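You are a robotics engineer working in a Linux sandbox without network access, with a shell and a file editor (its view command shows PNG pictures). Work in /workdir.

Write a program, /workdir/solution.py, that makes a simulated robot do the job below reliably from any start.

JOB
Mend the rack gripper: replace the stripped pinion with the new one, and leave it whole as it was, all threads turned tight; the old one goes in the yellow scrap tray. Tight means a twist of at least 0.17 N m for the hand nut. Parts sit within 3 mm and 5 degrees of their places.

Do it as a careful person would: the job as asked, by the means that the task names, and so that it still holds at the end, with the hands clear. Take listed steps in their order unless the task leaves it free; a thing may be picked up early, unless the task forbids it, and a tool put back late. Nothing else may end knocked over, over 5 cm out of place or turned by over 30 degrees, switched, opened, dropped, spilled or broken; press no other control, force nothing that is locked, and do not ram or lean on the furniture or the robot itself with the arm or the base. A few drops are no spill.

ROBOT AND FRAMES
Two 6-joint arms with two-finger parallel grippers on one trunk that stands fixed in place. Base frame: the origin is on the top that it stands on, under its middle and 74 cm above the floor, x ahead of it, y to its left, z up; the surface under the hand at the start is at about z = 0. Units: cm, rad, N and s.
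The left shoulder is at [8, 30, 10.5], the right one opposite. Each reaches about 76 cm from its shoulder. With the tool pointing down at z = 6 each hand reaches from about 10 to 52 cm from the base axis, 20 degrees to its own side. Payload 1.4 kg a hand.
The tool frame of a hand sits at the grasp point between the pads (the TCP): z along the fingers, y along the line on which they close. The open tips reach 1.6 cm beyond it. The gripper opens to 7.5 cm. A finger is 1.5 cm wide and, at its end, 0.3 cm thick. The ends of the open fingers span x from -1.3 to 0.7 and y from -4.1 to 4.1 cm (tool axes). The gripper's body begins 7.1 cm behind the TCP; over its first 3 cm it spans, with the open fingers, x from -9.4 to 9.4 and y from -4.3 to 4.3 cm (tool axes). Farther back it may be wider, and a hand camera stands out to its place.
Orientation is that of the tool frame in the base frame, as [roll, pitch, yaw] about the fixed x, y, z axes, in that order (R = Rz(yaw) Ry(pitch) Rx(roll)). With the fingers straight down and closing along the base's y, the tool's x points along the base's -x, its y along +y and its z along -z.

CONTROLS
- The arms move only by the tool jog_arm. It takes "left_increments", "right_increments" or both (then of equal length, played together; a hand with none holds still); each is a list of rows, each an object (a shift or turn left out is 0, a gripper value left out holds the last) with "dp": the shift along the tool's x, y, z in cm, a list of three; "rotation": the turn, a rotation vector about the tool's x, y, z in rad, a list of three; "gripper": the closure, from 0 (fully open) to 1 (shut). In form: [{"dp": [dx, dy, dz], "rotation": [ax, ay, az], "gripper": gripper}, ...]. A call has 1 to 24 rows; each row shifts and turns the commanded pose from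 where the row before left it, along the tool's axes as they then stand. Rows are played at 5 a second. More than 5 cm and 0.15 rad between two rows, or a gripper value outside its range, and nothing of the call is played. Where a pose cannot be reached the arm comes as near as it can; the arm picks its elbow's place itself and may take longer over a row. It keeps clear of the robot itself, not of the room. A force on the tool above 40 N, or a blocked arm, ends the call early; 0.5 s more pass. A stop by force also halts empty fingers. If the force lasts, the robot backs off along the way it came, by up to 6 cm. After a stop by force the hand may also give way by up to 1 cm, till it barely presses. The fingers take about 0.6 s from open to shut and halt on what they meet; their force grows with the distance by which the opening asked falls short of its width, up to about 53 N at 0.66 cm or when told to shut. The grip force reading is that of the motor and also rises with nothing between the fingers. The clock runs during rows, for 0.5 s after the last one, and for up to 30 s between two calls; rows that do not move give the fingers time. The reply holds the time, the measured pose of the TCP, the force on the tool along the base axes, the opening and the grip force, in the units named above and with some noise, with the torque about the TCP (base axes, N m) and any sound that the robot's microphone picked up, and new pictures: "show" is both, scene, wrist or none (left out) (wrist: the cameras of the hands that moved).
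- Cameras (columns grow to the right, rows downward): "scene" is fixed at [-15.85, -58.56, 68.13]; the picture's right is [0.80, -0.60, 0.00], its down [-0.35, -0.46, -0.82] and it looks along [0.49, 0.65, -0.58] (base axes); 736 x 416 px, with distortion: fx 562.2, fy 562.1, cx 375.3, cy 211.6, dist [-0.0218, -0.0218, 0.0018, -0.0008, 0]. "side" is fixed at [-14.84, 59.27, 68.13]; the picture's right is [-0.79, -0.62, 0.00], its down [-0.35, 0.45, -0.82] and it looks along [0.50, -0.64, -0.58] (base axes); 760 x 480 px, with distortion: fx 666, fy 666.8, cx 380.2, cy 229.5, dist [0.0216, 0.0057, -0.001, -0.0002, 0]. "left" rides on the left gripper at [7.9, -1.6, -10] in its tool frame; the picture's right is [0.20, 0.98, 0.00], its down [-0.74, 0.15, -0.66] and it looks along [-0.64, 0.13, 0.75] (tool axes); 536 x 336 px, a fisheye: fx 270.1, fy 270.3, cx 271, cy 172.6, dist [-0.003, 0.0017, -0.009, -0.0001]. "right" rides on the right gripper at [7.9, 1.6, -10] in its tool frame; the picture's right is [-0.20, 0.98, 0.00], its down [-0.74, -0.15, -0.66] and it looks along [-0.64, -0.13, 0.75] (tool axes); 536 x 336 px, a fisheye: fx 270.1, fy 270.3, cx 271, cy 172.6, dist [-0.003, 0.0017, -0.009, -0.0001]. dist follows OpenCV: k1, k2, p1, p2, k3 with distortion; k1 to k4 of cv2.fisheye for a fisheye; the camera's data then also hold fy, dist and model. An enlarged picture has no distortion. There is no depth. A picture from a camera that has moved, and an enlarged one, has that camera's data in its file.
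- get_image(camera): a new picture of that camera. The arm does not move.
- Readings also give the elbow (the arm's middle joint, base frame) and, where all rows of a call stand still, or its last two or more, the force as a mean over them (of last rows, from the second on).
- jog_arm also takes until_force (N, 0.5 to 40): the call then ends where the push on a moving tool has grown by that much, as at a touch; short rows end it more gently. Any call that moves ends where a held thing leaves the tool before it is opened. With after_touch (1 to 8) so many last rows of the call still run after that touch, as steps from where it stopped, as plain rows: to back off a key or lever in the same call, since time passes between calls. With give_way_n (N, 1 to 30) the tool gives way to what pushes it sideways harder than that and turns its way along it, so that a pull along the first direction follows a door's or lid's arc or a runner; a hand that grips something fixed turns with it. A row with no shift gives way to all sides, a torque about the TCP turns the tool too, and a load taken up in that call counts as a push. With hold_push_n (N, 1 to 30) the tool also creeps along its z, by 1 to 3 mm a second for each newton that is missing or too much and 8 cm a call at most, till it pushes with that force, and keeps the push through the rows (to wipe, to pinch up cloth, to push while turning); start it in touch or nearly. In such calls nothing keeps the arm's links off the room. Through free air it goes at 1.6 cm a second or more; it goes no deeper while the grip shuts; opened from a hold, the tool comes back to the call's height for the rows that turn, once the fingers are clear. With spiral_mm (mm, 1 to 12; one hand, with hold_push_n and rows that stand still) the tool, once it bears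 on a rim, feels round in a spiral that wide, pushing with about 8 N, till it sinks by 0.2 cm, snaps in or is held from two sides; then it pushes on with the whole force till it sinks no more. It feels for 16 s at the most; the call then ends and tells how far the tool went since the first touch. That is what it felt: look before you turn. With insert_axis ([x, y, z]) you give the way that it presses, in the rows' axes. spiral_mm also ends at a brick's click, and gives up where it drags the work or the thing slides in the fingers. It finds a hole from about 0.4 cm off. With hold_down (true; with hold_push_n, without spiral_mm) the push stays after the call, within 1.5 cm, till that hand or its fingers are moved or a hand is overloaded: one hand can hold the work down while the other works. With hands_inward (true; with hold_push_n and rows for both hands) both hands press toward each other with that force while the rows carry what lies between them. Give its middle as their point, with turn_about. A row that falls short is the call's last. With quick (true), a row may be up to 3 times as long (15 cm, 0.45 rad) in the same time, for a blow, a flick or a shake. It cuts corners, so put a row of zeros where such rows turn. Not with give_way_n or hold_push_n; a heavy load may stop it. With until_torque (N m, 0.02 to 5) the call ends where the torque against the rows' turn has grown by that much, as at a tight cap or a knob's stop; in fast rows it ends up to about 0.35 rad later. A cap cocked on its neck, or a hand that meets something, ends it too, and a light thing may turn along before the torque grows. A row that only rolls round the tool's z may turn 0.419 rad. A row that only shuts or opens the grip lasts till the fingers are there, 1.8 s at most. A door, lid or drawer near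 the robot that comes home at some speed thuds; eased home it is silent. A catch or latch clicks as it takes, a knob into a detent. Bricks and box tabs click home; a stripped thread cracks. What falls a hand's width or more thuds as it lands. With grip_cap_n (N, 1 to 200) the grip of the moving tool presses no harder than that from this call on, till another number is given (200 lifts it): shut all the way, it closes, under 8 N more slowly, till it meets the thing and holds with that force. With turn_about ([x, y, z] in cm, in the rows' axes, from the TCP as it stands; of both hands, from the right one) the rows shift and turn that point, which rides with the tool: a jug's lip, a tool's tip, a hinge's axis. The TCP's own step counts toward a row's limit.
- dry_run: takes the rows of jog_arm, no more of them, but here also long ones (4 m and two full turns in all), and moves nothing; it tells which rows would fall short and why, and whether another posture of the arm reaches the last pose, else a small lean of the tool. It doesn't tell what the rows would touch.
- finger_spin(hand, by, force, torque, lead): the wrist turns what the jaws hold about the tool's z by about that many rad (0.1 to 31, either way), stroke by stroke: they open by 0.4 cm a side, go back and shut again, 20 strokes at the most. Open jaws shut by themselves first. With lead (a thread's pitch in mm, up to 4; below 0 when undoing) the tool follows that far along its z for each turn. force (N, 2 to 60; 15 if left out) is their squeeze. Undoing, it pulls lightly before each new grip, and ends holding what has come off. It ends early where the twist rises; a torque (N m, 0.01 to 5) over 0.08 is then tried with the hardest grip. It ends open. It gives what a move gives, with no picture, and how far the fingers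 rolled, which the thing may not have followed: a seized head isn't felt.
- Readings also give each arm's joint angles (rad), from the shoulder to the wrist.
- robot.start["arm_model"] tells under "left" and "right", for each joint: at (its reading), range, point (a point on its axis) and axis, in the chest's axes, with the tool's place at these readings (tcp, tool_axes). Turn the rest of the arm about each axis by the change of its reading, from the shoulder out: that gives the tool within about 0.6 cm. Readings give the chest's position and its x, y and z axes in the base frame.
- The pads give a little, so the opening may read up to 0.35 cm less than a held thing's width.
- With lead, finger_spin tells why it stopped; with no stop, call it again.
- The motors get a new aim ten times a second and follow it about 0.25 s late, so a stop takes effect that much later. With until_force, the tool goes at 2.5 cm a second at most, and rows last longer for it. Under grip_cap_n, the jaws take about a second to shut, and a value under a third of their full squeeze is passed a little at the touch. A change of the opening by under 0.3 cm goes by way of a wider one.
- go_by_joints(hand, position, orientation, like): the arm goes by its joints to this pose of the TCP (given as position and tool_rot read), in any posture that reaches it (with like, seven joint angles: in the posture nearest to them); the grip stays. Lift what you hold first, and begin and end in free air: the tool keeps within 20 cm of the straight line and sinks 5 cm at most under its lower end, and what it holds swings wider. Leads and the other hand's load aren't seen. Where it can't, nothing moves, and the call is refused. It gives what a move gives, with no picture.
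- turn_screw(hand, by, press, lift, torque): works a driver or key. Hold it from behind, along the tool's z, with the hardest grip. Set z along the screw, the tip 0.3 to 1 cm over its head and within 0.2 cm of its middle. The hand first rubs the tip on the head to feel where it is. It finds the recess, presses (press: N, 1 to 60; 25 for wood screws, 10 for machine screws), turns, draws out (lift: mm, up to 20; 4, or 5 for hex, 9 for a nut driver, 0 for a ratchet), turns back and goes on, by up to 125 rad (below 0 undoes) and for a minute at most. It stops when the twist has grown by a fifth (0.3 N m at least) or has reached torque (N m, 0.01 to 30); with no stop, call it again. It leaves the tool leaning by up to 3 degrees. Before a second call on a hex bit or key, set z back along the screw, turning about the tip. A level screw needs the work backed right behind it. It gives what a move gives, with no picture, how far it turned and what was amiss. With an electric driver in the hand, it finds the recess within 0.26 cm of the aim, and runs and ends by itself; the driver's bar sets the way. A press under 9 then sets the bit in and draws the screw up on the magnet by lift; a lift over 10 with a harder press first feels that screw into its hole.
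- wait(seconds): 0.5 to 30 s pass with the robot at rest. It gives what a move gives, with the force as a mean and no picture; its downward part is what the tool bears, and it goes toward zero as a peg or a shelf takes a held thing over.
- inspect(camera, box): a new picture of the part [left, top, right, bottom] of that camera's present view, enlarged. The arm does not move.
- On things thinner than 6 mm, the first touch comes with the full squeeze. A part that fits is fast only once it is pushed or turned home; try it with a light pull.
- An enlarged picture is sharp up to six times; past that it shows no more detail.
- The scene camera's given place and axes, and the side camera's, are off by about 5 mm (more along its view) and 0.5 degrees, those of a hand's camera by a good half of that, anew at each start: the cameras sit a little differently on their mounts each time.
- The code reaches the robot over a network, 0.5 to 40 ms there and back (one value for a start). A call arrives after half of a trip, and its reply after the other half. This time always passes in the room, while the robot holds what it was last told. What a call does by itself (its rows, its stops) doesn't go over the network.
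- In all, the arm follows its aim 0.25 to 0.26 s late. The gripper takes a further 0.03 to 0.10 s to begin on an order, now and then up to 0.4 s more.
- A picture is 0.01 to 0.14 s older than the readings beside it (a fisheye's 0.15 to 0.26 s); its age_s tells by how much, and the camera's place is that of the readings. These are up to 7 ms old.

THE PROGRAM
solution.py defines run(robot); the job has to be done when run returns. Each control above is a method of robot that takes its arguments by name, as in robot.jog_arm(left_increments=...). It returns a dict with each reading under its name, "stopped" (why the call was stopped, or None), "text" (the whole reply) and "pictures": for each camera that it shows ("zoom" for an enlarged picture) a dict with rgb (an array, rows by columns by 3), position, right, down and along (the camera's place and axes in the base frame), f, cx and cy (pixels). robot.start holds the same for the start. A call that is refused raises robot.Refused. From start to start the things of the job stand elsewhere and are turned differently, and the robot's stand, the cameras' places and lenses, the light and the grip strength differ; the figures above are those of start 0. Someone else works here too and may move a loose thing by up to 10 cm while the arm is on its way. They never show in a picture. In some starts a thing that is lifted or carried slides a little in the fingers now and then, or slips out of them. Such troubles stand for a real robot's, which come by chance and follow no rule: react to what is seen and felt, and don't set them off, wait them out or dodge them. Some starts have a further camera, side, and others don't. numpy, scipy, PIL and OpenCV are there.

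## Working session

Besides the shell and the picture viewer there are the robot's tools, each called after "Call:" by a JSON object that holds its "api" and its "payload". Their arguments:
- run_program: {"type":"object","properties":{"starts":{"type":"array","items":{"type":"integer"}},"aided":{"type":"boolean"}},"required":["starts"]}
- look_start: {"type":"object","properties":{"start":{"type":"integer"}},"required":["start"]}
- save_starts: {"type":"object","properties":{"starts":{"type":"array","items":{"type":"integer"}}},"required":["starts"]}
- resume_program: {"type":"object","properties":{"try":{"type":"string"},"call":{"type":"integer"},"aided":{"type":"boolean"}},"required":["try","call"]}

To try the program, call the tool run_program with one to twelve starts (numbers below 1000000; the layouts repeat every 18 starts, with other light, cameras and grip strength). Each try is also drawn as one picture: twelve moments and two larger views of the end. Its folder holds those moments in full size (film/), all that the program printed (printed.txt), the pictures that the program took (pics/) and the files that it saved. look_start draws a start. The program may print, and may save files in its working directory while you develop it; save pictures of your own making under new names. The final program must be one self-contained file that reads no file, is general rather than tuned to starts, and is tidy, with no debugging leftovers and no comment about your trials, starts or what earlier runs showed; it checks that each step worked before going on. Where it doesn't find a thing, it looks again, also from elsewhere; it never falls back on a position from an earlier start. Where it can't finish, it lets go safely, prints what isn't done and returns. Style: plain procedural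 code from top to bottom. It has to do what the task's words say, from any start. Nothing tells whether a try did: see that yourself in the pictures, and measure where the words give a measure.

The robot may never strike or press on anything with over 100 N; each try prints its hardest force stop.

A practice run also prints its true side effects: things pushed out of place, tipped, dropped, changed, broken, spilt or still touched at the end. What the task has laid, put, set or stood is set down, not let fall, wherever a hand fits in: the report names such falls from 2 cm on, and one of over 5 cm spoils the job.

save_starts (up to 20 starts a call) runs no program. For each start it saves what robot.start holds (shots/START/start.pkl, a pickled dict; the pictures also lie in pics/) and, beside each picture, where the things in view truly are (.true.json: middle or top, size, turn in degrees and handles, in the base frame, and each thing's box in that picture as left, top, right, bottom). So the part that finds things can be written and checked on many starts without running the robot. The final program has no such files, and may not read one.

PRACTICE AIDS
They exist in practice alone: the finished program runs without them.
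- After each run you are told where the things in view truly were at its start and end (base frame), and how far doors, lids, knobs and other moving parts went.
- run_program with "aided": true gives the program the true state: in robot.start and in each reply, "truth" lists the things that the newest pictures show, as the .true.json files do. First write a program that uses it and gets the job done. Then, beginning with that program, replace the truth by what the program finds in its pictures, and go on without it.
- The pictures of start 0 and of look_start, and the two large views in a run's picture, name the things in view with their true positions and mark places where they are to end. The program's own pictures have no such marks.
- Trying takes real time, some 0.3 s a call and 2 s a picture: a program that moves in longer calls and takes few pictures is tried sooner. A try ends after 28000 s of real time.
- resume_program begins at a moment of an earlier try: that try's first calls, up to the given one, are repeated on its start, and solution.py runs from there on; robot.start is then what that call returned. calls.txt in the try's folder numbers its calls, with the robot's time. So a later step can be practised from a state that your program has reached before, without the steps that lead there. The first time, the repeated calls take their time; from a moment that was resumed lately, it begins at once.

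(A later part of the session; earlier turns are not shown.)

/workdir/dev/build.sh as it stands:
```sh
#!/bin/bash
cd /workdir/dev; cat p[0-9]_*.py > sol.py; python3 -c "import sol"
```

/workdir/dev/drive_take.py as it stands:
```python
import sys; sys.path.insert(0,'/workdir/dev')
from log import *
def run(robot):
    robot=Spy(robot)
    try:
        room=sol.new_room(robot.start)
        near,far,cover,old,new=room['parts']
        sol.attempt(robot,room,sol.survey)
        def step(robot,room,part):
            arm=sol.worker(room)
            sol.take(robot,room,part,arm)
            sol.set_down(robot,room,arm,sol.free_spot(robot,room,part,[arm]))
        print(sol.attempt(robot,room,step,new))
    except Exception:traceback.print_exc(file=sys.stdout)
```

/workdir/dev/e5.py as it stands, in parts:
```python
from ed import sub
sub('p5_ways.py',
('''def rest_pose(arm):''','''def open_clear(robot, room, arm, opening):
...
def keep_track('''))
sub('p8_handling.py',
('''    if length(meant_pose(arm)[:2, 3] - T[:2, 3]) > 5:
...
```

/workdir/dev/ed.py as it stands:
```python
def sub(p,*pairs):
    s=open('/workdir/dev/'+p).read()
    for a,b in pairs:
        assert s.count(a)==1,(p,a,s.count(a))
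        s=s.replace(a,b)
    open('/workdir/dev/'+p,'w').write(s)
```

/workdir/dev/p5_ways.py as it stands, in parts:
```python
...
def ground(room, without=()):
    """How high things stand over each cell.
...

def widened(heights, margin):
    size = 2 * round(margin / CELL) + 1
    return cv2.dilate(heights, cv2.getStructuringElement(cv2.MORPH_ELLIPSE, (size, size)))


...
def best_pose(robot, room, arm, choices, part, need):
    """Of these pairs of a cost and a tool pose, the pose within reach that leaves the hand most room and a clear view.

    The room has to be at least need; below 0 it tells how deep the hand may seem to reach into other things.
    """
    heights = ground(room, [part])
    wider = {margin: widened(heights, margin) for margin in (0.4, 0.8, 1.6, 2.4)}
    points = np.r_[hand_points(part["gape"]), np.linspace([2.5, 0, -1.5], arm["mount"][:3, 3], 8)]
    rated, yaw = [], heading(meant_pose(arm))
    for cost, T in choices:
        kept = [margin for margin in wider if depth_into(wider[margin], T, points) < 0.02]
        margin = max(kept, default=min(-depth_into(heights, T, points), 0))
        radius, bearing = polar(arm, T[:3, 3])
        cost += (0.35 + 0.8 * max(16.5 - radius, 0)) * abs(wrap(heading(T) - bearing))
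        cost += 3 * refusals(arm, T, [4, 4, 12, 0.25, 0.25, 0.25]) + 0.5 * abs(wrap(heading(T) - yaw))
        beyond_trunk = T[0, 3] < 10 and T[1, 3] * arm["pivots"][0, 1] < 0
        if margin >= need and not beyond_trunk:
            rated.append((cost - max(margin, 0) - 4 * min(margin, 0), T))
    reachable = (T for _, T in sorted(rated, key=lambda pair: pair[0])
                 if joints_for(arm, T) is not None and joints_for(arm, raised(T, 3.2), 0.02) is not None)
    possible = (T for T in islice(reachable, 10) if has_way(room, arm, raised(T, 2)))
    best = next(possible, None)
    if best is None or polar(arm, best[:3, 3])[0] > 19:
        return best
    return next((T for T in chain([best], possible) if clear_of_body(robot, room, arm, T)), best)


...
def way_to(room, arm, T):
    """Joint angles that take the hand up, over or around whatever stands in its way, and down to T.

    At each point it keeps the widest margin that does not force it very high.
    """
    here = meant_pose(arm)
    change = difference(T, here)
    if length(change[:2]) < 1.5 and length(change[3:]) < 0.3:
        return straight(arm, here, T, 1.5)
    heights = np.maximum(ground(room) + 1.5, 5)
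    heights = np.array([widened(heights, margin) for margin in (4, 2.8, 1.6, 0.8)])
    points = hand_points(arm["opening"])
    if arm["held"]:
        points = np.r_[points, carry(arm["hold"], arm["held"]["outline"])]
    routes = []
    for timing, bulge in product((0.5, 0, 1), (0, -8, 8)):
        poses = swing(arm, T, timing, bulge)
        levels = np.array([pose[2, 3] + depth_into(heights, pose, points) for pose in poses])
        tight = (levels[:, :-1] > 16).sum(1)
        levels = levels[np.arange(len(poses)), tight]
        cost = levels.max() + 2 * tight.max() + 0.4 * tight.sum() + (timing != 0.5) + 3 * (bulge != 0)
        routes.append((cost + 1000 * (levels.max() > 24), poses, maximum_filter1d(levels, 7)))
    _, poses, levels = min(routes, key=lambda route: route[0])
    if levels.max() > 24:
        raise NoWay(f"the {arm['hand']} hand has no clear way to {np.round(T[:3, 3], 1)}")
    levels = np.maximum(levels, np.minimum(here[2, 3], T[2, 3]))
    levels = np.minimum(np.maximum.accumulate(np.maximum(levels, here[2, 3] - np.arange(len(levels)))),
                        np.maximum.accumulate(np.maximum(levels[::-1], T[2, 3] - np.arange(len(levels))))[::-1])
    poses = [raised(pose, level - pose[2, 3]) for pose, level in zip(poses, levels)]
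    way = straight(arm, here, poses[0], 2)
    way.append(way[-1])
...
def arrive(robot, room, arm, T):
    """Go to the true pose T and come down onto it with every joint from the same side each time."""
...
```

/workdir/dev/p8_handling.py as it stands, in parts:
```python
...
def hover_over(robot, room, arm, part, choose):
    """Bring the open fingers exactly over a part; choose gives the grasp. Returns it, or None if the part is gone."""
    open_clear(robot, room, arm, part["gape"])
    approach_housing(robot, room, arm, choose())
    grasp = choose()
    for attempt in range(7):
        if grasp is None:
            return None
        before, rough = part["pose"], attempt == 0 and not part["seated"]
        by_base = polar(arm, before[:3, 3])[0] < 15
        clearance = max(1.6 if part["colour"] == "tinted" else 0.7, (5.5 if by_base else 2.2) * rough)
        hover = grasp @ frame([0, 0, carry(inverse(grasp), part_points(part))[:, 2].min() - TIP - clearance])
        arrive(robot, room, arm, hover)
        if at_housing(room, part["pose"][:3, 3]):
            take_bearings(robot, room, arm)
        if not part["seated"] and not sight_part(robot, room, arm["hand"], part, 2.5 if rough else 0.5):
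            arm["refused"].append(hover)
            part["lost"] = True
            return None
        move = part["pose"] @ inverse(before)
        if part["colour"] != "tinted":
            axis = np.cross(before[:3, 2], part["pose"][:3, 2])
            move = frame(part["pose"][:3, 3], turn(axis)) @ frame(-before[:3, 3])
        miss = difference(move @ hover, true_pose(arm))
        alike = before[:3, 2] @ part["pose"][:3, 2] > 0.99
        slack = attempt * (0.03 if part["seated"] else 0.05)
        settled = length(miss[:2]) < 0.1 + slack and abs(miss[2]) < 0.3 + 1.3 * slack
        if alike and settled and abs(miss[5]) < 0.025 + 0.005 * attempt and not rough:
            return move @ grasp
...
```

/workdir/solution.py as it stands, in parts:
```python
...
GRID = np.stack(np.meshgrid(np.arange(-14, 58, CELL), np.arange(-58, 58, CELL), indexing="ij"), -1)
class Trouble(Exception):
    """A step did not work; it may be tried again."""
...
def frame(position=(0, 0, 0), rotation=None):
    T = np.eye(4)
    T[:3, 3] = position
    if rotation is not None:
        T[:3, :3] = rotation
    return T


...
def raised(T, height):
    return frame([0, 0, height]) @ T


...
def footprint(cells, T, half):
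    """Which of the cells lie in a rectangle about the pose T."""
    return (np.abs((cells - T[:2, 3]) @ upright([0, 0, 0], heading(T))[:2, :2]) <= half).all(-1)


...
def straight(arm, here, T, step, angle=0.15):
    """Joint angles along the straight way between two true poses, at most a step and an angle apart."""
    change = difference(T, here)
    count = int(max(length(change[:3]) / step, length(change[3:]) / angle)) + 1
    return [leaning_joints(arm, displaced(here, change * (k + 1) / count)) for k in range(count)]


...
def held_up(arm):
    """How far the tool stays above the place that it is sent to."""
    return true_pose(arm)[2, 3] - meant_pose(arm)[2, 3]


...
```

```bash
cd /workdir/dev && python3 - <<'EOF'
from ed import sub
sub('p5_ways.py',
('''def widened(heights, margin):''','''def over_bases(room, heights):
    """The heights with the room that the arms' foot plates need; a part may lie right beside one."""
    plates = sum(footprint(GRID, frame(arm["pivots"][0]), (3.7, 10.1)) for arm in room["arms"].values())
    return np.maximum(heights, np.float32(6.5) * (plates > 0))


def widened(heights, margin):'''),
("    wider = {margin: widened(heights, margin) for","    wider = {margin: widened(over_bases(room, heights), margin) for"),
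('''        return straight(arm, here, T, 1.5)
    heights = np.maximum(ground(room) + 1.5, 5)
''','''        over = raised(T, -change[2] * (change[2] < -2))
        return (straight(arm, here, over, 1.5) if change[2] < -2 else []) + straight(arm, over if change[2] < -2 else here, T, 1.5)
    heights = np.maximum(over_bases(room, ground(room)) + 1.5, 5)
'''),
('''        over = raised(T, -change[2] * (change[2] < -2))
        return (straight(arm, here, over, 1.5) if change[2] < -2 else []) + straight(arm, over if change[2] < -2 else here, T, 1.5)
''','''        stages = [here, raised(T, -change[2]), T] if change[2] < -2 else [here, T]
        return [joints for before, after in zip(stages, stages[1:]) for joints in straight(arm, before, after, 1.5)]
'''),
('''        levels = levels[np.arange(len(poses)), tight]
''','''        levels = levels[np.arange(len(poses)), tight]
        if levels[0] > 24:
            levels[:3] = np.minimum(levels[:3], here[2, 3])
'''),
('''    At each point it keeps the widest margin that does not force it very high.
''','''    At each point it keeps the widest margin that does not force it very high. It may start too near to a post.
'''))
sub('p8_handling.py',
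('''        arrive(robot, room, arm, hover)
        if at_housing''','''        arm["refused"].append(hover)
        arrive(robot, room, arm, hover)
        if held_up(arm) > 1.1:
            raise Trouble(f"the hand met something over the {part['name']}")
        if at_housing'''),
('''            arm["refused"].append(hover)
            part["lost"] = True
            return None
''','''            part["lost"] = True
            return None
        arm["refused"].pop()
'''),
('''    """Bring the open fingers exactly over a part; choose gives the grasp. Returns it, or None if the part is gone."""
''','''    """Bring the open fingers exactly over a part; choose gives the grasp. Returns it, or None if the part is gone.

    Each pose on the way counts as refused till the hand has got there and has seen the part.
    """
'''))
EOF
bash build.sh;  awk 'length>120{print FILENAME": "FNR": "$0}' p[0-9]*.py; cp drive_take.py ../solution.py
```

```text
(no output)
```

Call:
{"api": "run_program", "payload": {"starts": [111,39,75,93], "aided": true}}

```text
start 111: the program ran to its end; ended at 140 s after 84 calls; force stops 0; side effects: none; picture: runs/036_start111/film.png
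truly, at the start (base frame, cm): finger rack middle [24.7, 1.8, 7.0], turned -90.0 degrees; finger rack middle [23.3, -1.8, 7.0], turned 90.0 degrees; new pinion middle [0.7, 19.0, 1.2], turned 170.0 degrees; gear cover middle [24.0, 0.0, 5.6], turned -90.0 degrees; hand nut middle [20.7, 0.0, 6.6], turned -90.0 degrees; hand nut middle [27.3, 0.0, 6.6], turned -90.0 degrees; stripped pinion middle [24.0, 0.0, 5.3], turned -90.0 degrees; yellow scrap tray top [18.4, -20.3, 0.4], turned -79.0 degrees; scrap tray middle [18.4, -20.3, 1.5], turned -79.0 degrees; leaflet middle [46.1, -11.8, 13.3], turned -90.0 degrees; steel parts dish middle [58.0, 50.0, 2.1], turned -90.0 degrees; gripper housing middle [24.0, 0.0, 3.6], turned -90.0 degrees; parts bin middle [57.0, -52.0, 6.3], turned -94.0 degrees
truly, at the end (base frame, cm): finger rack middle [24.7, 1.8, 7.0], turned -90.0 degrees; finger rack middle [23.3, -1.8, 7.0], turned 90.0 degrees; new pinion middle [14.5, -0.2, 1.2], turned -116.0 degrees; gear cover middle [24.0, 0.0, 5.6], turned -90.0 degrees; hand nut middle [20.7, 0.0, 6.6], turned -90.0 degrees; hand nut middle [27.3, 0.0, 6.6], turned -90.0 degrees; stripped pinion middle [24.0, 0.0, 5.3], turned -90.0 degrees; yellow scrap tray top [18.4, -20.3, 0.4], turned -79.0 degrees; gripper housing middle [24.0, 0.0, 3.6], turned -90.0 degrees; scrap tray middle [18.4, -20.3, 1.5], turned -79.0 degrees; leaflet middle [46.1, -11.8, 13.3], turned -90.0 degrees; steel parts dish middle [58.0, 50.0, 2.1], turned -90.0 degrees
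True

start 39: the program ran to its end; ended at 81 s after 56 calls; force stops 0; side effects: none; picture: runs/036_start39/film.png
truly, at the start (base frame, cm): finger rack middle [24.7, 1.8, 7.0], turned -90.0 degrees; finger rack middle [23.3, -1.8, 7.0], turned 90.0 degrees; new pinion middle [0.7, 19.0, 1.2], turned 170.0 degrees; gear cover middle [24.0, 0.0, 5.6], turned -90.0 degrees; hand nut middle [20.7, 0.0, 6.6], turned -90.0 degrees; hand nut middle [27.3, 0.0, 6.6], turned -90.0 degrees; stripped pinion middle [24.0, 0.0, 5.3], turned -90.0 degrees; yellow scrap tray top [18.4, -20.3, 0.4], turned -79.0 degrees; scrap tray middle [18.4, -20.3, 1.5], turned -79.0 degrees; leaflet middle [46.1, -11.8, 13.3], turned -90.0 degrees; steel parts dish middle [58.0, 50.0, 2.1], turned -90.0 degrees; gripper housing middle [24.0, 0.0, 3.6], turned -90.0 degrees; parts bin middle [57.0, -52.0, 6.3], turned -94.0 degrees
truly, at the end (base frame, cm): finger rack middle [24.7, 1.8, 7.0], turned -90.0 degrees; finger rack middle [23.3, -1.8, 7.0], turned 90.0 degrees; new pinion middle [14.1, 3.7, 1.2], turned 143.0 degrees; gear cover middle [24.0, 0.0, 5.6], turned -90.0 degrees; hand nut middle [20.7, 0.0, 6.6], turned -90.0 degrees; hand nut middle [27.3, 0.0, 6.6], turned -90.0 degrees; stripped pinion middle [24.0, 0.0, 5.3], turned -90.0 degrees; yellow scrap tray top [18.4, -20.3, 0.4], turned -79.0 degrees; gripper housing middle [24.0, 0.0, 3.6], turned -90.0 degrees; scrap tray middle [18.4, -20.3, 1.5], turned -79.0 degrees; leaflet middle [46.1, -11.8, 13.3], turned -90.0 degrees; parts bin middle [57.0, -52.0, 6.3], turned -94.0 degrees
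True

start 75: the program ran to its end; ended at 83 s after 57 calls; force stops 0; side effects: none; picture: runs/036_start75/film.png
truly, at the start (base frame, cm): finger rack middle [24.7, 1.8, 7.0], turned -90.0 degrees; finger rack middle [23.3, -1.8, 7.0], turned 90.0 degrees; new pinion middle [0.7, 19.0, 1.2], turned 170.0 degrees; gear cover middle [24.0, 0.0, 5.6], turned -90.0 degrees; hand nut middle [20.7, 0.0, 6.6], turned -90.0 degrees; hand nut middle [27.3, 0.0, 6.6], turned -90.0 degrees; stripped pinion middle [24.0, 0.0, 5.3], turned -90.0 degrees; yellow scrap tray top [18.4, -20.3, 0.4], turned -79.0 degrees; scrap tray middle [18.4, -20.3, 1.5], turned -79.0 degrees; leaflet middle [46.1, -11.8, 13.3], turned -90.0 degrees; steel parts dish middle [58.0, 50.0, 2.1], turned -90.0 degrees; gripper housing middle [24.0, 0.0, 3.6], turned -90.0 degrees; parts bin middle [57.0, -52.0, 6.3], turned -94.0 degrees
truly, at the end (base frame, cm): finger rack middle [24.7, 1.8, 7.0], turned -90.0 degrees; finger rack middle [23.3, -1.8, 7.0], turned 90.0 degrees; new pinion middle [14.7, 3.5, 1.2], turned 142.0 degrees; gear cover middle [24.0, 0.0, 5.6], turned -90.0 degrees; hand nut middle [20.7, 0.0, 6.6], turned -90.0 degrees; hand nut middle [27.3, 0.0, 6.6], turned -90.0 degrees; stripped pinion middle [24.0, 0.0, 5.3], turned -90.0 degrees; yellow scrap tray top [18.4, -20.3, 0.4], turned -79.0 degrees; gripper housing middle [24.0, 0.0, 3.6], turned -90.0 degrees; scrap tray middle [18.4, -20.3, 1.5], turned -79.0 degrees; leaflet middle [46.1, -11.8, 13.3], turned -90.0 degrees; parts bin middle [57.0, -52.0, 6.3], turned -94.0 degrees
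True

start 93: the program ran to its end; ended at 75 s after 50 calls; force stops 0; side effects: none; picture: runs/036_start93/film.png
truly, at the start (base frame, cm): finger rack middle [24.7, 1.8, 7.0], turned -90.0 degrees; finger rack middle [23.3, -1.8, 7.0], turned 90.0 degrees; new pinion middle [0.7, 19.0, 1.2], turned 170.0 degrees; gear cover middle [24.0, 0.0, 5.6], turned -90.0 degrees; hand nut middle [20.7, 0.0, 6.6], turned -90.0 degrees; hand nut middle [27.3, 0.0, 6.6], turned -90.0 degrees; stripped pinion middle [24.0, 0.0, 5.3], turned -90.0 degrees; yellow scrap tray top [18.4, -20.3, 0.4], turned -79.0 degrees; scrap tray middle [18.4, -20.3, 1.5], turned -79.0 degrees; leaflet middle [46.1, -11.8, 13.3], turned -90.0 degrees; steel parts dish middle [58.0, 50.0, 2.1], turned -90.0 degrees; gripper housing middle [24.0, 0.0, 3.6], turned -90.0 degrees; parts bin middle [57.0, -52.0, 6.3], turned -94.0 degrees
truly, at the end (base frame, cm): finger rack middle [24.7, 1.8, 7.0], turned -90.0 degrees; finger rack middle [23.3, -1.8, 7.0], turned 90.0 degrees; new pinion middle [14.4, 0.5, 1.2], turned 141.0 degrees; gear cover middle [24.0, 0.0, 5.6], turned -90.0 degrees; hand nut middle [20.7, 0.0, 6.6], turned -90.0 degrees; hand nut middle [27.3, 0.0, 6.6], turned -90.0 degrees; stripped pinion middle [24.0, 0.0, 5.3], turned -90.0 degrees; yellow scrap tray top [18.4, -20.3, 0.4], turned -79.0 degrees; gripper housing middle [24.0, 0.0, 3.6], turned -90.0 degrees; scrap tray middle [18.4, -20.3, 1.5], turned -79.0 degrees; leaflet middle [46.1, -11.8, 13.3], turned -90.0 degrees; parts bin middle [57.0, -52.0, 6.3], turned -94.0 degrees
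True
```

```bash
cd /workdir && cp dev/old/v26/sol.py solution.py; for s in 111 39 75 93; do echo == $s; awk '/pick_up/{f=1} f{print} /spot new/{exit}' runs/036_start$s/log.txt | grep -v " joints \|TEXT left hand would\|dry False" | cut -c1-110 | head -30; done
```

```text
== 111
 26    35 pick_up left new pinion 0.4 False
 28    46     travel right [ 25.   -31.48  15.  ] y-0.0 t180.0 err [-0.1  -0.29 -0.07 -0.53  0.33  0.11]
 29    52     travel left [22.06  3.15 15.5 ] y-59.1 t180.0 err [-0.05  0.19 -0.25  0.35 -0.03  0.31]
 30    52 calibrated left q0.85 [24.11 -0.28  0.  ] y-1.8 t0.0 [24.0, 0.0, 3.6] y-90 t0 [-29.93  30.22 -28.35 
 33    55 pick_up left new pinion 0 False
 39    68     arrive left [ 2.33 18.12  9.5 ] y-48.2 t180.0 err [ 0.13 -0.09  0.23 -0.7   0.22 -0.29]
 40    68   sight left new pinion True q0.94 c1.00 [ 0.17 17.65  0.87] y1.6 t0.0 true [0.7, 19.0, 1.2] y170 t0
 41    68       dry True [ 0.17 17.65  3.77] y-75.5 t180.0 r 13.7 roll 0.69
 42    72     arrive left [ 0.17 17.65  5.57] y-75.5 t180.0 err [-0.02 -0.03 -0.06  0.39  0.27  0.07]
 43    72   sight left new pinion True q0.88 c1.00 [-0.22 17.3   0.85] y1.5 t0.0 true [0.7, 19.0, 1.2] y170 t0
 44    75     arrive left [-0.22 17.3   5.55] y-75.5 t180.0 err [ 0.02  0.07 -0.07  0.23 -0.28 -0.28]
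 45    75   sight left new pinion True q0.88 c1.00 [-0.22 17.26  0.84] y1.6 t0.0 true [0.7, 19.0, 1.2] y170 t0
 46    77     glide left [-0.22 17.26  3.74] y-75.5 t180.0 err [-0.03 -0.05  0.08  0.01 -0.09 -0.28] F[-1.1, 0
 48    79     glide left [-0.22 17.26  4.54] y-75.5 t180.0 err [ 0.1   0.12 -0.02 -0.34 -0.06 -0.23] F[-0.7, 0
 48    79 spot new pinion [11.6  4.   0. ] y-1.8 t0.0
== 39
 25    36 pick_up left new pinion 0 False
 28    41       dry True [ 1.56 18.9   2.79] y-73.4 t153.0 r 12.0 roll 0.67
 30    41       dry True [ 1.56 18.9   2.79] y-73.4 t153.0 r 12.0 roll 0.67
 32    51     arrive left [ 2.45 15.9   8.93] y-73.4 t153.0 err [-0.04  0.2   0.08  0.19 -0.19 -0.16]
 33    51   sight left new pinion True q0.96 c1.00 [-0.43 18.6   0.46] y4.3 t0.0 true [0.7, 19.0, 1.2] y170 t0
 37    51       dry True [-0.43 18.6   3.36] y-72.8 t180.0 r 13.1 roll 0.81
 38    57     arrive left [-0.43 18.6   5.16] y-72.8 t180.0 err [ 0.11  0.06 -0.02  0.14  0.09 -0.15]
 39    57   sight left new pinion True q0.88 c1.00 [-0.49 18.28  0.47] y4.6 t0.0 true [0.7, 19.0, 1.2] y170 t0
 40    59     arrive left [-0.49 18.28  5.17] y-72.8 t180.0 err [-0.02 -0.08  0.06  0.05 -0.12 -0.15]
 41    59   sight left new pinion True q0.93 c1.00 [-0.52 18.31  0.46] y4.6 t0.0 true [0.7, 19.0, 1.2] y170 t0
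 42    61     glide left [-0.52 18.31  3.36] y-72.8 t180.0 err [-0.09 -0.26  0.01 -0.53  0.02  0.06] F[-0.1, 0
 44    64     glide left [-0.52 18.31  4.16] y-72.8 t180.0 err [ 0.08  0.22 -0.12 -0.17 -0.31 -0.05] F[0.3, -0
 44    64 spot new pinion [13.2  3.2  0. ] y1.5 t0.0
== 75
 26    36 pick_up left new pinion 0 False
 29    43       dry True [ 1.37 18.92  2.79] y-73.4 t153.0 r 12.0 roll 0.68
 31    43       dry True [ 1.37 18.92  2.79] y-73.4 t153.0 r 12.0 roll 0.68
 33    54     arrive left [ 2.26 15.92  8.93] y-73.4 t153.0 err [-0.05 -0.01  0.15 -0.09  0.61  0.19]
 34    54   sight left new pinion True q0.86 c1.00 [-0.4  18.64  0.57] y4.3 t0.0 true [0.7, 19.0, 1.2] y170 t0
 38    54       dry True [-0.4  18.64  3.47] y-72.9 t180.0 r 13.0 roll 0.81
 39    60     arrive left [-0.4  18.64  5.27] y-72.9 t180.0 err [ 0.01 -0.03 -0.08  0.25  0.07 -0.07]
 40    60   sight left new pinion True q0.85 c1.00 [-0.43 18.32  0.43] y4.5 t0.0 true [0.7, 19.0, 1.2] y170 t0
 41    62     arrive left [-0.43 18.32  5.13] y-72.9 t180.0 err [ 0.01  0.02 -0.03 -0.04  0.    0.15]
 42    62   sight left new pinion True q0.91 c1.00 [-0.45 18.33  0.4 ] y4.6 t0.0 true [0.7, 19.0, 1.2] y170 t0
 43    64     glide left [-0.45 18.33  3.3 ] y-72.9 t180.0 err [-0.07 -0.2   0.13 -0.27  0.01 -0.09] F[-1.0, 1
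 45    66     glide left [-0.45 18.33  4.1 ] y-72.9 t180.0 err [ 0.09  0.06 -0.06 -0.24 -0.47  0.02] F[0.8, -0
 45    66 spot new pinion [13.6  3.2  0. ] y1.3 t0.0
== 93
 25    35 pick_up left new pinion 0.4 True
 27    39       dry True [ 0.23 18.15  2.9 ] y-47.7 t180.0 r 13.2 roll 1.19
 28    39       dry True [ 0.23 18.15  2.9 ] y-47.7 t180.0 r 13.2 roll 1.19
 30    49     arrive left [ 0.23 18.15  9.5 ] y-47.7 t180.0 err [ 0.08 -0.12  0.25 -0.87 -0.06  0.05]
 31    49   sight left new pinion True q0.94 c1.00 [-0.47 18.47  0.35] y3.9 t0.0 true [0.7, 19.0, 1.2] y170 t0
 32    49       dry True [-0.47 18.47  3.25] y-47.6 t180.0 r 13.2 roll 1.25
 33    52     arrive left [-0.47 18.47  5.05] y-47.6 t180.0 err [-0.01  0.08  0.04  0.78 -0.18 -0.1 ]
 34    52   sight left new pinion True q0.93 c1.00 [-0.53 18.44  0.38] y3.8 t0.0 true [0.7, 19.0, 1.2] y170 t0
 35    54     glide left [-0.53 18.44  3.28] y-47.6 t180.0 err [-0.05 -0.33  0.09 -0.89  0.19 -0.02] F[-0.5, -
 37    56     glide left [-0.53 18.44  4.08] y-47.6 t180.0 err [ 0.07  0.22 -0.23  0.22 -0.12 -0.11] F[0.1, 1.
 37    56 spot new pinion [13.2 -0.   0. ] y0.6 t0.0
```

```bash
cd /workdir && mkdir -p dev/old/v27 && cp dev/p[0-9]*.py dev/sol.py dev/old/v27/ && cp dev/sol.py solution.py && python3 -m pyflakes solution.py 2>&1 | head; python3 -c "import ast;ast.parse(open('solution.py').read())"
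```

```text
python3.13: No module named pyflakes
```

Call:
{"api": "run_program", "payload": {"starts": [112,113,114,115,116,117,118,119,120,121,122,123]}}

```text
start 112: the program ran to its end; ended at 696 s after 350 calls; force stops 0; side effects: none; picture: runs/037_start112/film.png
truly, at the start (base frame, cm): finger rack middle [29.7, 6.8, 7.0], turned -90.0 degrees; finger rack middle [28.3, 3.2, 7.0], turned 90.0 degrees; new pinion middle [33.2, 19.6, 1.2], turned -124.0 degrees; gear cover middle [29.0, 5.0, 5.6], turned -90.0 degrees; hand nut middle [25.7, 5.0, 6.6], turned -90.0 degrees; hand nut middle [32.3, 5.0, 6.6], turned -90.0 degrees; stripped pinion middle [29.0, 5.0, 5.3], turned -90.0 degrees; yellow scrap tray top [21.6, -21.1, 0.4], turned -100.0 degrees; scrap tray middle [21.6, -21.1, 1.5], turned -100.0 degrees; gripper housing middle [29.0, 5.0, 3.6], turned -90.0 degrees; parts bin middle [62.0, -47.0, 6.3], turned -94.0 degrees; leaflet middle [55.9, -0.2, 13.3], turned -96.0 degrees; steel parts dish middle [63.0, 55.0, 2.1], turned -90.0 degrees
truly, at the end (base frame, cm): finger rack middle [29.7, 6.9, 7.0], turned -90.0 degrees; finger rack middle [28.3, 3.2, 7.0], turned 90.0 degrees; new pinion middle [29.0, 5.0, 5.3], turned -88.0 degrees; gear cover middle [29.1, 5.1, 5.6], turned -90.0 degrees; hand nut middle [25.7, 5.0, 6.6], turned -110.0 degrees; hand nut middle [32.3, 5.0, 6.6], turned -135.0 degrees; stripped pinion middle [21.6, -21.8, 1.6], turned -89.0 degrees; yellow scrap tray top [21.6, -21.1, 0.4], turned -100.0 degrees; scrap tray middle [21.6, -21.1, 1.5], turned -100.0 degrees; gripper housing middle [29.0, 5.0, 3.6], turned -90.0 degrees; parts bin middle [62.0, -47.0, 6.3], turned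 -94.0 degrees; leaflet middle [55.9, -0.2, 13.3], turned -96.0 degrees
Done.

start 113: the program ran to its end; ended at 672 s after 340 calls; force stops 0; side effects: none; picture: runs/037_start113/film.png
truly, at the start (base frame, cm): finger rack middle [24.7, -3.2, 7.0], turned -90.0 degrees; finger rack middle [23.3, -6.8, 7.0], turned 90.0 degrees; new pinion middle [14.3, 14.0, 1.2], turned 67.0 degrees; gear cover middle [24.0, -5.0, 5.6], turned -90.0 degrees; hand nut middle [20.7, -5.0, 6.6], turned -90.0 degrees; hand nut middle [27.3, -5.0, 6.6], turned -90.0 degrees; stripped pinion middle [24.0, -5.0, 5.3], turned -90.0 degrees; yellow scrap tray top [23.6, -35.0, 0.4], turned -120.0 degrees; scrap tray middle [23.6, -35.0, 1.5], turned -120.0 degrees; steel parts dish middle [58.0, 45.0, 2.1], turned -90.0 degrees; leaflet middle [57.2, -5.3, 13.3], turned -92.0 degrees; gripper housing middle [24.0, -5.0, 3.6], turned -90.0 degrees; parts bin middle [57.0, -57.0, 6.3], turned -94.0 degrees
truly, at the end (base frame, cm): finger rack middle [24.7, -3.2, 7.0], turned -90.0 degrees; finger rack middle [23.3, -6.8, 7.0], turned 90.0 degrees; new pinion middle [24.0, -5.0, 5.3], turned 64.0 degrees; gear cover middle [24.1, -5.1, 5.6], turned -90.0 degrees; hand nut middle [20.7, -5.0, 6.6], turned 86.0 degrees; hand nut middle [27.3, -5.0, 6.6], turned 55.0 degrees; stripped pinion middle [23.4, -36.4, 1.6], turned -90.0 degrees; yellow scrap tray top [23.6, -35.0, 0.4], turned -120.0 degrees; scrap tray middle [23.6, -35.0, 1.5], turned -120.0 degrees; gripper housing middle [24.0, -5.0, 3.6], turned -90.0 degrees; steel parts dish middle [58.0, 45.0, 2.1], turned -90.0 degrees; leaflet middle [57.2, -5.3, 13.3], turned -92.0 degrees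; parts bin middle [57.0, -57.0, 6.3], turned -94.0 degrees
Done.

start 114: the program ran to its end; ended at 662 s after 329 calls; force stops 0; side effects: none; picture: runs/037_start114/film.png
truly, at the start (base frame, cm): finger rack middle [29.7, 16.8, 7.0], turned -90.0 degrees; finger rack middle [28.3, 13.2, 7.0], turned 90.0 degrees; new pinion middle [26.7, 33.3, 1.2], turned 23.0 degrees; gear cover middle [29.0, 15.0, 5.6], turned -90.0 degrees; hand nut middle [25.7, 15.0, 6.6], turned -90.0 degrees; hand nut middle [32.3, 15.0, 6.6], turned -90.0 degrees; stripped pinion middle [29.0, 15.0, 5.3], turned -90.0 degrees; yellow scrap tray top [16.8, -7.8, 0.4], turned -120.0 degrees; gripper housing middle [29.0, 15.0, 3.6], turned -90.0 degrees; parts bin middle [62.0, -37.0, 6.3], turned -94.0 degrees; leaflet middle [60.2, 6.6, 13.3], turned -87.0 degrees; scrap tray middle [16.8, -7.8, 1.5], turned -120.0 degrees; steel parts dish middle [63.0, 65.0, 2.1], turned -90.0 degrees
truly, at the end (base frame, cm): finger rack middle [29.7, 16.9, 7.0], turned -90.0 degrees; finger rack middle [28.3, 13.2, 7.0], turned 90.0 degrees; new pinion middle [29.0, 15.0, 5.3], turned 38.0 degrees; gear cover middle [29.1, 15.1, 5.6], turned -90.0 degrees; hand nut middle [25.7, 15.0, 6.6], turned 73.0 degrees; hand nut middle [32.3, 15.0, 6.6], turned -53.0 degrees; stripped pinion middle [17.0, -7.9, 1.6], turned -90.0 degrees; yellow scrap tray top [16.8, -7.8, 0.4], turned -120.0 degrees; gripper housing middle [29.0, 15.0, 3.6], turned -90.0 degrees; scrap tray middle [16.8, -7.8, 1.5], turned -120.0 degrees; parts bin middle [62.0, -37.0, 6.3], turned -94.0 degrees; leaflet middle [60.2, 6.6, 13.3], turned -87.0 degrees
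Done.

start 115: the program ran to its end; ended at 694 s after 339 calls; force stops 0; side effects: none; picture: runs/037_start115/film.png
truly, at the start (base frame, cm): finger rack middle [29.7, 6.8, 7.0], turned -90.0 degrees; finger rack middle [28.3, 3.2, 7.0], turned 90.0 degrees; new pinion middle [29.7, 20.4, 1.2], turned -108.0 degrees; gear cover middle [29.0, 5.0, 5.6], turned -90.0 degrees; hand nut middle [25.7, 5.0, 6.6], turned -90.0 degrees; hand nut middle [32.3, 5.0, 6.6], turned -90.0 degrees; stripped pinion middle [29.0, 5.0, 5.3], turned -90.0 degrees; yellow scrap tray top [31.3, -25.7, 0.4], turned -109.0 degrees; leaflet middle [48.1, 12.3, 13.3], turned -90.0 degrees; scrap tray middle [31.3, -25.7, 1.5], turned -109.0 degrees; gripper housing middle [29.0, 5.0, 3.6], turned -90.0 degrees; parts bin middle [62.0, -47.0, 6.3], turned -94.0 degrees; steel parts dish middle [63.0, 55.0, 2.1], turned -90.0 degrees
truly, at the end (base frame, cm): finger rack middle [29.7, 6.8, 7.0], turned -90.0 degrees; finger rack middle [28.3, 3.2, 7.0], turned 90.0 degrees; new pinion middle [29.0, 5.0, 5.3], turned -117.0 degrees; gear cover middle [29.1, 5.0, 5.6], turned -90.0 degrees; hand nut middle [25.7, 5.0, 6.6], turned 109.0 degrees; hand nut middle [32.3, 5.0, 6.6], turned -56.0 degrees; stripped pinion middle [31.7, -26.1, 1.6], turned -90.0 degrees; yellow scrap tray top [31.3, -25.7, 0.4], turned -109.0 degrees; scrap tray middle [31.3, -25.7, 1.5], turned -109.0 degrees; gripper housing middle [29.0, 5.0, 3.6], turned -90.0 degrees; leaflet middle [48.1, 12.3, 13.3], turned -90.0 degrees; parts bin middle [62.0, -47.0, 6.3], turned -94.0 degrees
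Done.

start 116: the program ran to its end; ended at 681 s after 330 calls; force stops 0; side effects: none; picture: runs/037_start116/film.png
truly, at the start (base frame, cm): finger rack middle [29.7, 6.8, 7.0], turned -90.0 degrees; finger rack middle [28.3, 3.2, 7.0], turned 90.0 degrees; new pinion middle [29.6, 24.4, 1.2], turned -21.0 degrees; gear cover middle [29.0, 5.0, 5.6], turned -90.0 degrees; hand nut middle [25.7, 5.0, 6.6], turned -90.0 degrees; hand nut middle [32.3, 5.0, 6.6], turned -90.0 degrees; stripped pinion middle [29.0, 5.0, 5.3], turned -90.0 degrees; yellow scrap tray top [27.7, -24.8, 0.4], turned -82.0 degrees; scrap tray middle [27.7, -24.8, 1.5], turned -82.0 degrees; gripper housing middle [29.0, 5.0, 3.6], turned -90.0 degrees; leaflet middle [54.1, -3.9, 13.3], turned -85.0 degrees; parts bin middle [62.0, -47.0, 6.3], turned -94.0 degrees; steel parts dish middle [63.0, 55.0, 2.1], turned -90.0 degrees
truly, at the end (base frame, cm): finger rack middle [29.7, 6.8, 7.0], turned -90.0 degrees; finger rack middle [28.3, 3.2, 7.0], turned 90.0 degrees; new pinion middle [29.0, 5.0, 5.3], turned -13.0 degrees; gear cover middle [29.1, 5.0, 5.6], turned -90.0 degrees; hand nut middle [25.7, 5.0, 6.6], turned -92.0 degrees; hand nut middle [32.3, 5.0, 6.6], turned -154.0 degrees; stripped pinion middle [28.3, -24.9, 1.6], turned -89.0 degrees; yellow scrap tray top [27.7, -24.8, 0.4], turned -82.0 degrees; scrap tray middle [27.7, -24.8, 1.5], turned -82.0 degrees; gripper housing middle [29.0, 5.0, 3.6], turned -90.0 degrees; leaflet middle [54.1, -3.9, 13.3], turned -85.0 degrees; parts bin middle [62.0, -47.0, 6.3], turned -94.0 degrees
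Done.

start 117: the program ran to its end; ended at 657 s after 318 calls; force stops 0; side effects: none; picture: runs/037_start117/film.png
truly, at the start (base frame, cm): finger rack middle [29.7, -13.2, 7.0], turned -90.0 degrees; finger rack middle [28.3, -16.8, 7.0], turned 90.0 degrees; new pinion middle [17.3, 0.5, 1.2], turned 137.0 degrees; gear cover middle [29.0, -15.0, 5.6], turned -90.0 degrees; hand nut middle [25.7, -15.0, 6.6], turned -90.0 degrees; hand nut middle [32.3, -15.0, 6.6], turned -90.0 degrees; stripped pinion middle [29.0, -15.0, 5.3], turned -90.0 degrees; yellow scrap tray top [17.5, -39.6, 0.4], turned -103.0 degrees; leaflet middle [55.5, -16.8, 13.3], turned -84.0 degrees; gripper housing middle [29.0, -15.0, 3.6], turned -90.0 degrees; steel parts dish middle [63.0, 35.0, 2.1], turned -90.0 degrees; scrap tray middle [17.5, -39.6, 1.5], turned -103.0 degrees; parts bin middle [62.0, -67.0, 6.3], turned -94.0 degrees
truly, at the end (base frame, cm): finger rack middle [29.7, -13.2, 7.0], turned -90.0 degrees; finger rack middle [28.3, -16.8, 7.0], turned 90.0 degrees; new pinion middle [29.0, -15.0, 5.3], turned 90.0 degrees; gear cover middle [29.1, -15.1, 5.6], turned -90.0 degrees; hand nut middle [25.7, -15.0, 6.6], turned -74.0 degrees; hand nut middle [32.3, -15.0, 6.6], turned 106.0 degrees; stripped pinion middle [17.8, -39.9, 1.6], turned -90.0 degrees; yellow scrap tray top [17.5, -39.6, 0.4], turned -103.0 degrees; scrap tray middle [17.5, -39.6, 1.5], turned -103.0 degrees; gripper housing middle [29.0, -15.0, 3.6], turned -90.0 degrees; leaflet middle [55.5, -16.8, 13.3], turned -84.0 degrees; steel parts dish middle [63.0, 35.0, 2.1], turned -90.0 degrees
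Done.

start 118: the program ran to its end; ended at 721 s after 361 calls; force stops 0; side effects: none; picture: runs/037_start118/film.png
truly, at the start (base frame, cm): finger rack middle [29.7, 6.8, 7.0], turned -90.0 degrees; finger rack middle [28.3, 3.2, 7.0], turned 90.0 degrees; new pinion middle [30.2, 21.1, 1.2], turned 64.0 degrees; gear cover middle [29.0, 5.0, 5.6], turned -90.0 degrees; hand nut middle [25.7, 5.0, 6.6], turned -90.0 degrees; hand nut middle [32.3, 5.0, 6.6], turned -90.0 degrees; stripped pinion middle [29.0, 5.0, 5.3], turned -90.0 degrees; yellow scrap tray top [21.6, -21.4, 0.4], turned -82.0 degrees; scrap tray middle [21.6, -21.4, 1.5], turned -82.0 degrees; leaflet middle [50.8, 6.1, 13.3], turned -97.0 degrees; gripper housing middle [29.0, 5.0, 3.6], turned -90.0 degrees; parts bin middle [62.0, -47.0, 6.3], turned -94.0 degrees; steel parts dish middle [63.0, 55.0, 2.1], turned -90.0 degrees
truly, at the end (base frame, cm): finger rack middle [29.7, 6.8, 7.0], turned -90.0 degrees; finger rack middle [28.3, 3.2, 7.0], turned 90.0 degrees; new pinion middle [29.0, 5.1, 5.3], turned 89.0 degrees; gear cover middle [29.0, 5.1, 5.6], turned -90.0 degrees; hand nut middle [25.7, 5.0, 6.6], turned -72.0 degrees; hand nut middle [32.3, 5.0, 6.6], turned -158.0 degrees; stripped pinion middle [21.5, -21.3, 1.6], turned -42.0 degrees; yellow scrap tray top [21.6, -21.4, 0.4], turned -82.0 degrees; scrap tray middle [21.6, -21.4, 1.5], turned -82.0 degrees; gripper housing middle [29.0, 5.0, 3.6], turned -90.0 degrees; leaflet middle [50.8, 6.1, 13.3], turned -97.0 degrees; parts bin middle [62.0, -47.0, 6.3], turned -94.0 degrees
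Trouble: the left arm did not get there: stopped in row 1 (left hand): the held thing left the tool; the commanded pose is now the measured one
Trouble: the near nut slipped out of the fingers
Done.

start 119: the program ran to its end; ended at 1372 s after 732 calls; force stops 0; side effects: none; picture: runs/037_start119/film.png
truly, at the start (base frame, cm): finger rack middle [29.7, 11.8, 7.0], turned -90.0 degrees; finger rack middle [28.3, 8.2, 7.0], turned 90.0 degrees; new pinion middle [28.7, -4.9, 1.2], turned -47.0 degrees; gear cover middle [29.0, 10.0, 5.6], turned -90.0 degrees; hand nut middle [25.7, 10.0, 6.6], turned -90.0 degrees; hand nut middle [32.3, 10.0, 6.6], turned -90.0 degrees; stripped pinion middle [29.0, 10.0, 5.3], turned -90.0 degrees; yellow scrap tray top [32.1, -17.1, 0.4], turned -56.0 degrees; leaflet middle [51.1, 23.1, 13.3], turned -97.0 degrees; scrap tray middle [32.1, -17.1, 1.5], turned -56.0 degrees; gripper housing middle [29.0, 10.0, 3.6], turned -90.0 degrees; parts bin middle [62.0, -42.0, 6.3], turned -94.0 degrees; steel parts dish middle [63.0, 60.0, 2.1], turned -90.0 degrees
truly, at the end (base frame, cm): finger rack middle [29.7, 11.8, 7.0], turned -90.0 degrees; finger rack middle [28.3, 8.2, 7.0], turned 90.0 degrees; new pinion middle [29.0, 10.0, 5.3], turned -13.0 degrees; gear cover middle [29.1, 10.0, 5.6], turned -90.0 degrees; hand nut middle [25.7, 10.0, 6.6], turned -113.0 degrees; hand nut middle [32.3, 10.0, 6.6], turned 161.0 degrees; stripped pinion middle [31.5, -16.9, 1.6], turned -142.0 degrees; yellow scrap tray top [32.2, -17.1, 0.4], turned -56.0 degrees; scrap tray middle [32.2, -17.1, 1.5], turned -56.0 degrees; gripper housing middle [29.0, 10.0, 3.6], turned -90.0 degrees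; leaflet middle [51.1, 23.1, 13.3], turned -97.0 degrees; parts bin middle [62.0, -42.0, 6.3], turned -94.0 degrees
Trouble: the near nut slipped out of the fingers
Trouble: the cover slipped out of the fingers
Trouble: the cover is nowhere to be seen
Trouble: the cover slipped out of the fingers
Done.

start 120: the program ran to its end; ended at 683 s after 335 calls; force stops 0; side effects: none; picture: runs/037_start120/film.png
truly, at the start (base frame, cm): finger rack middle [29.7, 6.8, 7.0], turned -90.0 degrees; finger rack middle [28.3, 3.2, 7.0], turned 90.0 degrees; new pinion middle [39.1, 16.2, 1.2], turned 125.0 degrees; gear cover middle [29.0, 5.0, 5.6], turned -90.0 degrees; hand nut middle [25.7, 5.0, 6.6], turned -90.0 degrees; hand nut middle [32.3, 5.0, 6.6], turned -90.0 degrees; stripped pinion middle [29.0, 5.0, 5.3], turned -90.0 degrees; yellow scrap tray top [26.2, -14.4, 0.4], turned -65.0 degrees; scrap tray middle [26.2, -14.4, 1.5], turned -65.0 degrees; leaflet middle [57.4, 13.3, 13.3], turned -79.0 degrees; gripper housing middle [29.0, 5.0, 3.6], turned -90.0 degrees; parts bin middle [62.0, -47.0, 6.3], turned -94.0 degrees; steel parts dish middle [63.0, 55.0, 2.1], turned -90.0 degrees
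truly, at the end (base frame, cm): finger rack middle [29.8, 6.8, 7.0], turned -90.0 degrees; finger rack middle [28.3, 3.2, 7.0], turned 90.0 degrees; new pinion middle [29.1, 5.0, 5.3], turned 140.0 degrees; gear cover middle [29.1, 5.1, 5.6], turned -90.0 degrees; hand nut middle [25.7, 5.0, 6.6], turned 57.0 degrees; hand nut middle [32.3, 5.0, 6.6], turned -136.0 degrees; stripped pinion middle [26.5, -14.7, 1.6], turned -93.0 degrees; yellow scrap tray top [26.2, -14.4, 0.4], turned -65.0 degrees; scrap tray middle [26.2, -14.4, 1.5], turned -65.0 degrees; gripper housing middle [29.0, 5.0, 3.6], turned -90.0 degrees; leaflet middle [57.4, 13.3, 13.3], turned -79.0 degrees; parts bin middle [62.0, -47.0, 6.3], turned -94.0 degrees
Done.

start 121: the program ran to its end; ended at 690 s after 329 calls; force stops 0; side effects: none; picture: runs/037_start121/film.png
truly, at the start (base frame, cm): finger rack middle [29.7, 6.8, 7.0], turned -90.0 degrees; finger rack middle [28.3, 3.2, 7.0], turned 90.0 degrees; new pinion middle [29.1, 23.7, 1.2], turned -11.0 degrees; gear cover middle [29.0, 5.0, 5.6], turned -90.0 degrees; hand nut middle [25.7, 5.0, 6.6], turned -90.0 degrees; hand nut middle [32.3, 5.0, 6.6], turned -90.0 degrees; stripped pinion middle [29.0, 5.0, 5.3], turned -90.0 degrees; yellow scrap tray top [18.9, -17.3, 0.4], turned -75.0 degrees; scrap tray middle [18.9, -17.3, 1.5], turned -75.0 degrees; gripper housing middle [29.0, 5.0, 3.6], turned -90.0 degrees; parts bin middle [62.0, -47.0, 6.3], turned -94.0 degrees; leaflet middle [62.6, -2.1, 13.3], turned -88.0 degrees; steel parts dish middle [63.0, 55.0, 2.1], turned -90.0 degrees
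truly, at the end (base frame, cm): finger rack middle [29.7, 6.8, 7.0], turned -90.0 degrees; finger rack middle [28.3, 3.2, 7.0], turned 90.0 degrees; new pinion middle [29.1, 5.0, 5.3], turned 38.0 degrees; gear cover middle [29.1, 5.0, 5.6], turned -90.0 degrees; hand nut middle [25.7, 5.0, 6.6], turned -110.0 degrees; hand nut middle [32.3, 5.0, 6.6], turned -153.0 degrees; stripped pinion middle [19.1, -17.4, 1.6], turned -92.0 degrees; yellow scrap tray top [18.9, -17.3, 0.4], turned -75.0 degrees; scrap tray middle [18.9, -17.3, 1.5], turned -75.0 degrees; gripper housing middle [29.0, 5.0, 3.6], turned -90.0 degrees; parts bin middle [62.0, -47.0, 6.3], turned -94.0 degrees
Done.

start 122: the program ran to its end; ended at 754 s after 370 calls; force stops 0; side effects: none; picture: runs/037_start122/film.png
truly, at the start (base frame, cm): finger rack middle [29.7, 11.8, 7.0], turned -90.0 degrees; finger rack middle [28.3, 8.2, 7.0], turned 90.0 degrees; new pinion middle [13.8, 10.0, 1.2], turned 110.0 degrees; gear cover middle [29.0, 10.0, 5.6], turned -90.0 degrees; hand nut middle [25.7, 10.0, 6.6], turned -90.0 degrees; hand nut middle [32.3, 10.0, 6.6], turned -90.0 degrees; stripped pinion middle [29.0, 10.0, 5.3], turned -90.0 degrees; yellow scrap tray top [24.0, -15.8, 0.4], turned -126.0 degrees; leaflet middle [48.2, 15.8, 13.3], turned -84.0 degrees; gripper housing middle [29.0, 10.0, 3.6], turned -90.0 degrees; scrap tray middle [24.0, -15.8, 1.5], turned -126.0 degrees; parts bin middle [62.0, -42.0, 6.3], turned -94.0 degrees
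truly, at the end (base frame, cm): finger rack middle [29.7, 11.8, 7.0], turned -90.0 degrees; finger rack middle [28.3, 8.1, 7.0], turned 90.0 degrees; new pinion middle [29.1, 10.0, 5.3], turned 169.0 degrees; gear cover middle [29.1, 10.1, 5.6], turned -90.0 degrees; hand nut middle [25.7, 10.0, 6.6], turned -59.0 degrees; hand nut middle [32.3, 10.0, 6.6], turned -151.0 degrees; stripped pinion middle [23.6, -15.7, 1.6], turned -115.0 degrees; yellow scrap tray top [24.0, -15.8, 0.4], turned -126.0 degrees; scrap tray middle [24.0, -15.8, 1.5], turned -126.0 degrees; gripper housing middle [29.0, 10.0, 3.6], turned -90.0 degrees; leaflet middle [48.2, 15.8, 13.3], turned -84.0 degrees; parts bin middle [62.0, -42.0, 6.3], turned -94.0 degrees
Done.

start 123: the program ran to its end; ended at 674 s after 341 calls; force stops 0; side effects: none; picture: runs/037_start123/film.png
truly, at the start (base frame, cm): finger rack middle [24.7, 6.8, 7.0], turned -90.0 degrees; finger rack middle [23.3, 3.2, 7.0], turned 90.0 degrees; new pinion middle [10.5, 3.8, 1.2], turned -121.0 degrees; gear cover middle [24.0, 5.0, 5.6], turned -90.0 degrees; hand nut middle [20.7, 5.0, 6.6], turned -90.0 degrees; hand nut middle [27.3, 5.0, 6.6], turned -90.0 degrees; stripped pinion middle [24.0, 5.0, 5.3], turned -90.0 degrees; yellow scrap tray top [15.7, -12.6, 0.4], turned -64.0 degrees; leaflet middle [50.2, 14.3, 13.3], turned -99.0 degrees; parts bin middle [57.0, -47.0, 6.3], turned -94.0 degrees; gripper housing middle [24.0, 5.0, 3.6], turned -90.0 degrees; scrap tray middle [15.7, -12.6, 1.5], turned -64.0 degrees; steel parts dish middle [58.0, 55.0, 2.1], turned -90.0 degrees
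truly, at the end (base frame, cm): finger rack middle [24.7, 6.9, 7.0], turned -90.0 degrees; finger rack middle [23.3, 3.3, 7.0], turned 90.0 degrees; new pinion middle [24.0, 5.0, 5.3], turned -62.0 degrees; gear cover middle [24.1, 5.1, 5.6], turned -90.0 degrees; hand nut middle [20.7, 5.0, 6.6], turned -98.0 degrees; hand nut middle [27.3, 5.0, 6.6], turned 99.0 degrees; stripped pinion middle [16.2, -12.4, 1.6], turned -90.0 degrees; yellow scrap tray top [15.7, -12.6, 0.4], turned -64.0 degrees; scrap tray middle [15.7, -12.6, 1.5], turned -64.0 degrees; gripper housing middle [24.0, 5.0, 3.6], turned -90.0 degrees; leaflet middle [50.2, 14.3, 13.3], turned -99.0 degrees; parts bin middle [57.0, -47.0, 6.3], turned -94.0 degrees; steel parts dish middle [58.0, 55.0, 2.1], turned -90.0 degrees
Done.
```

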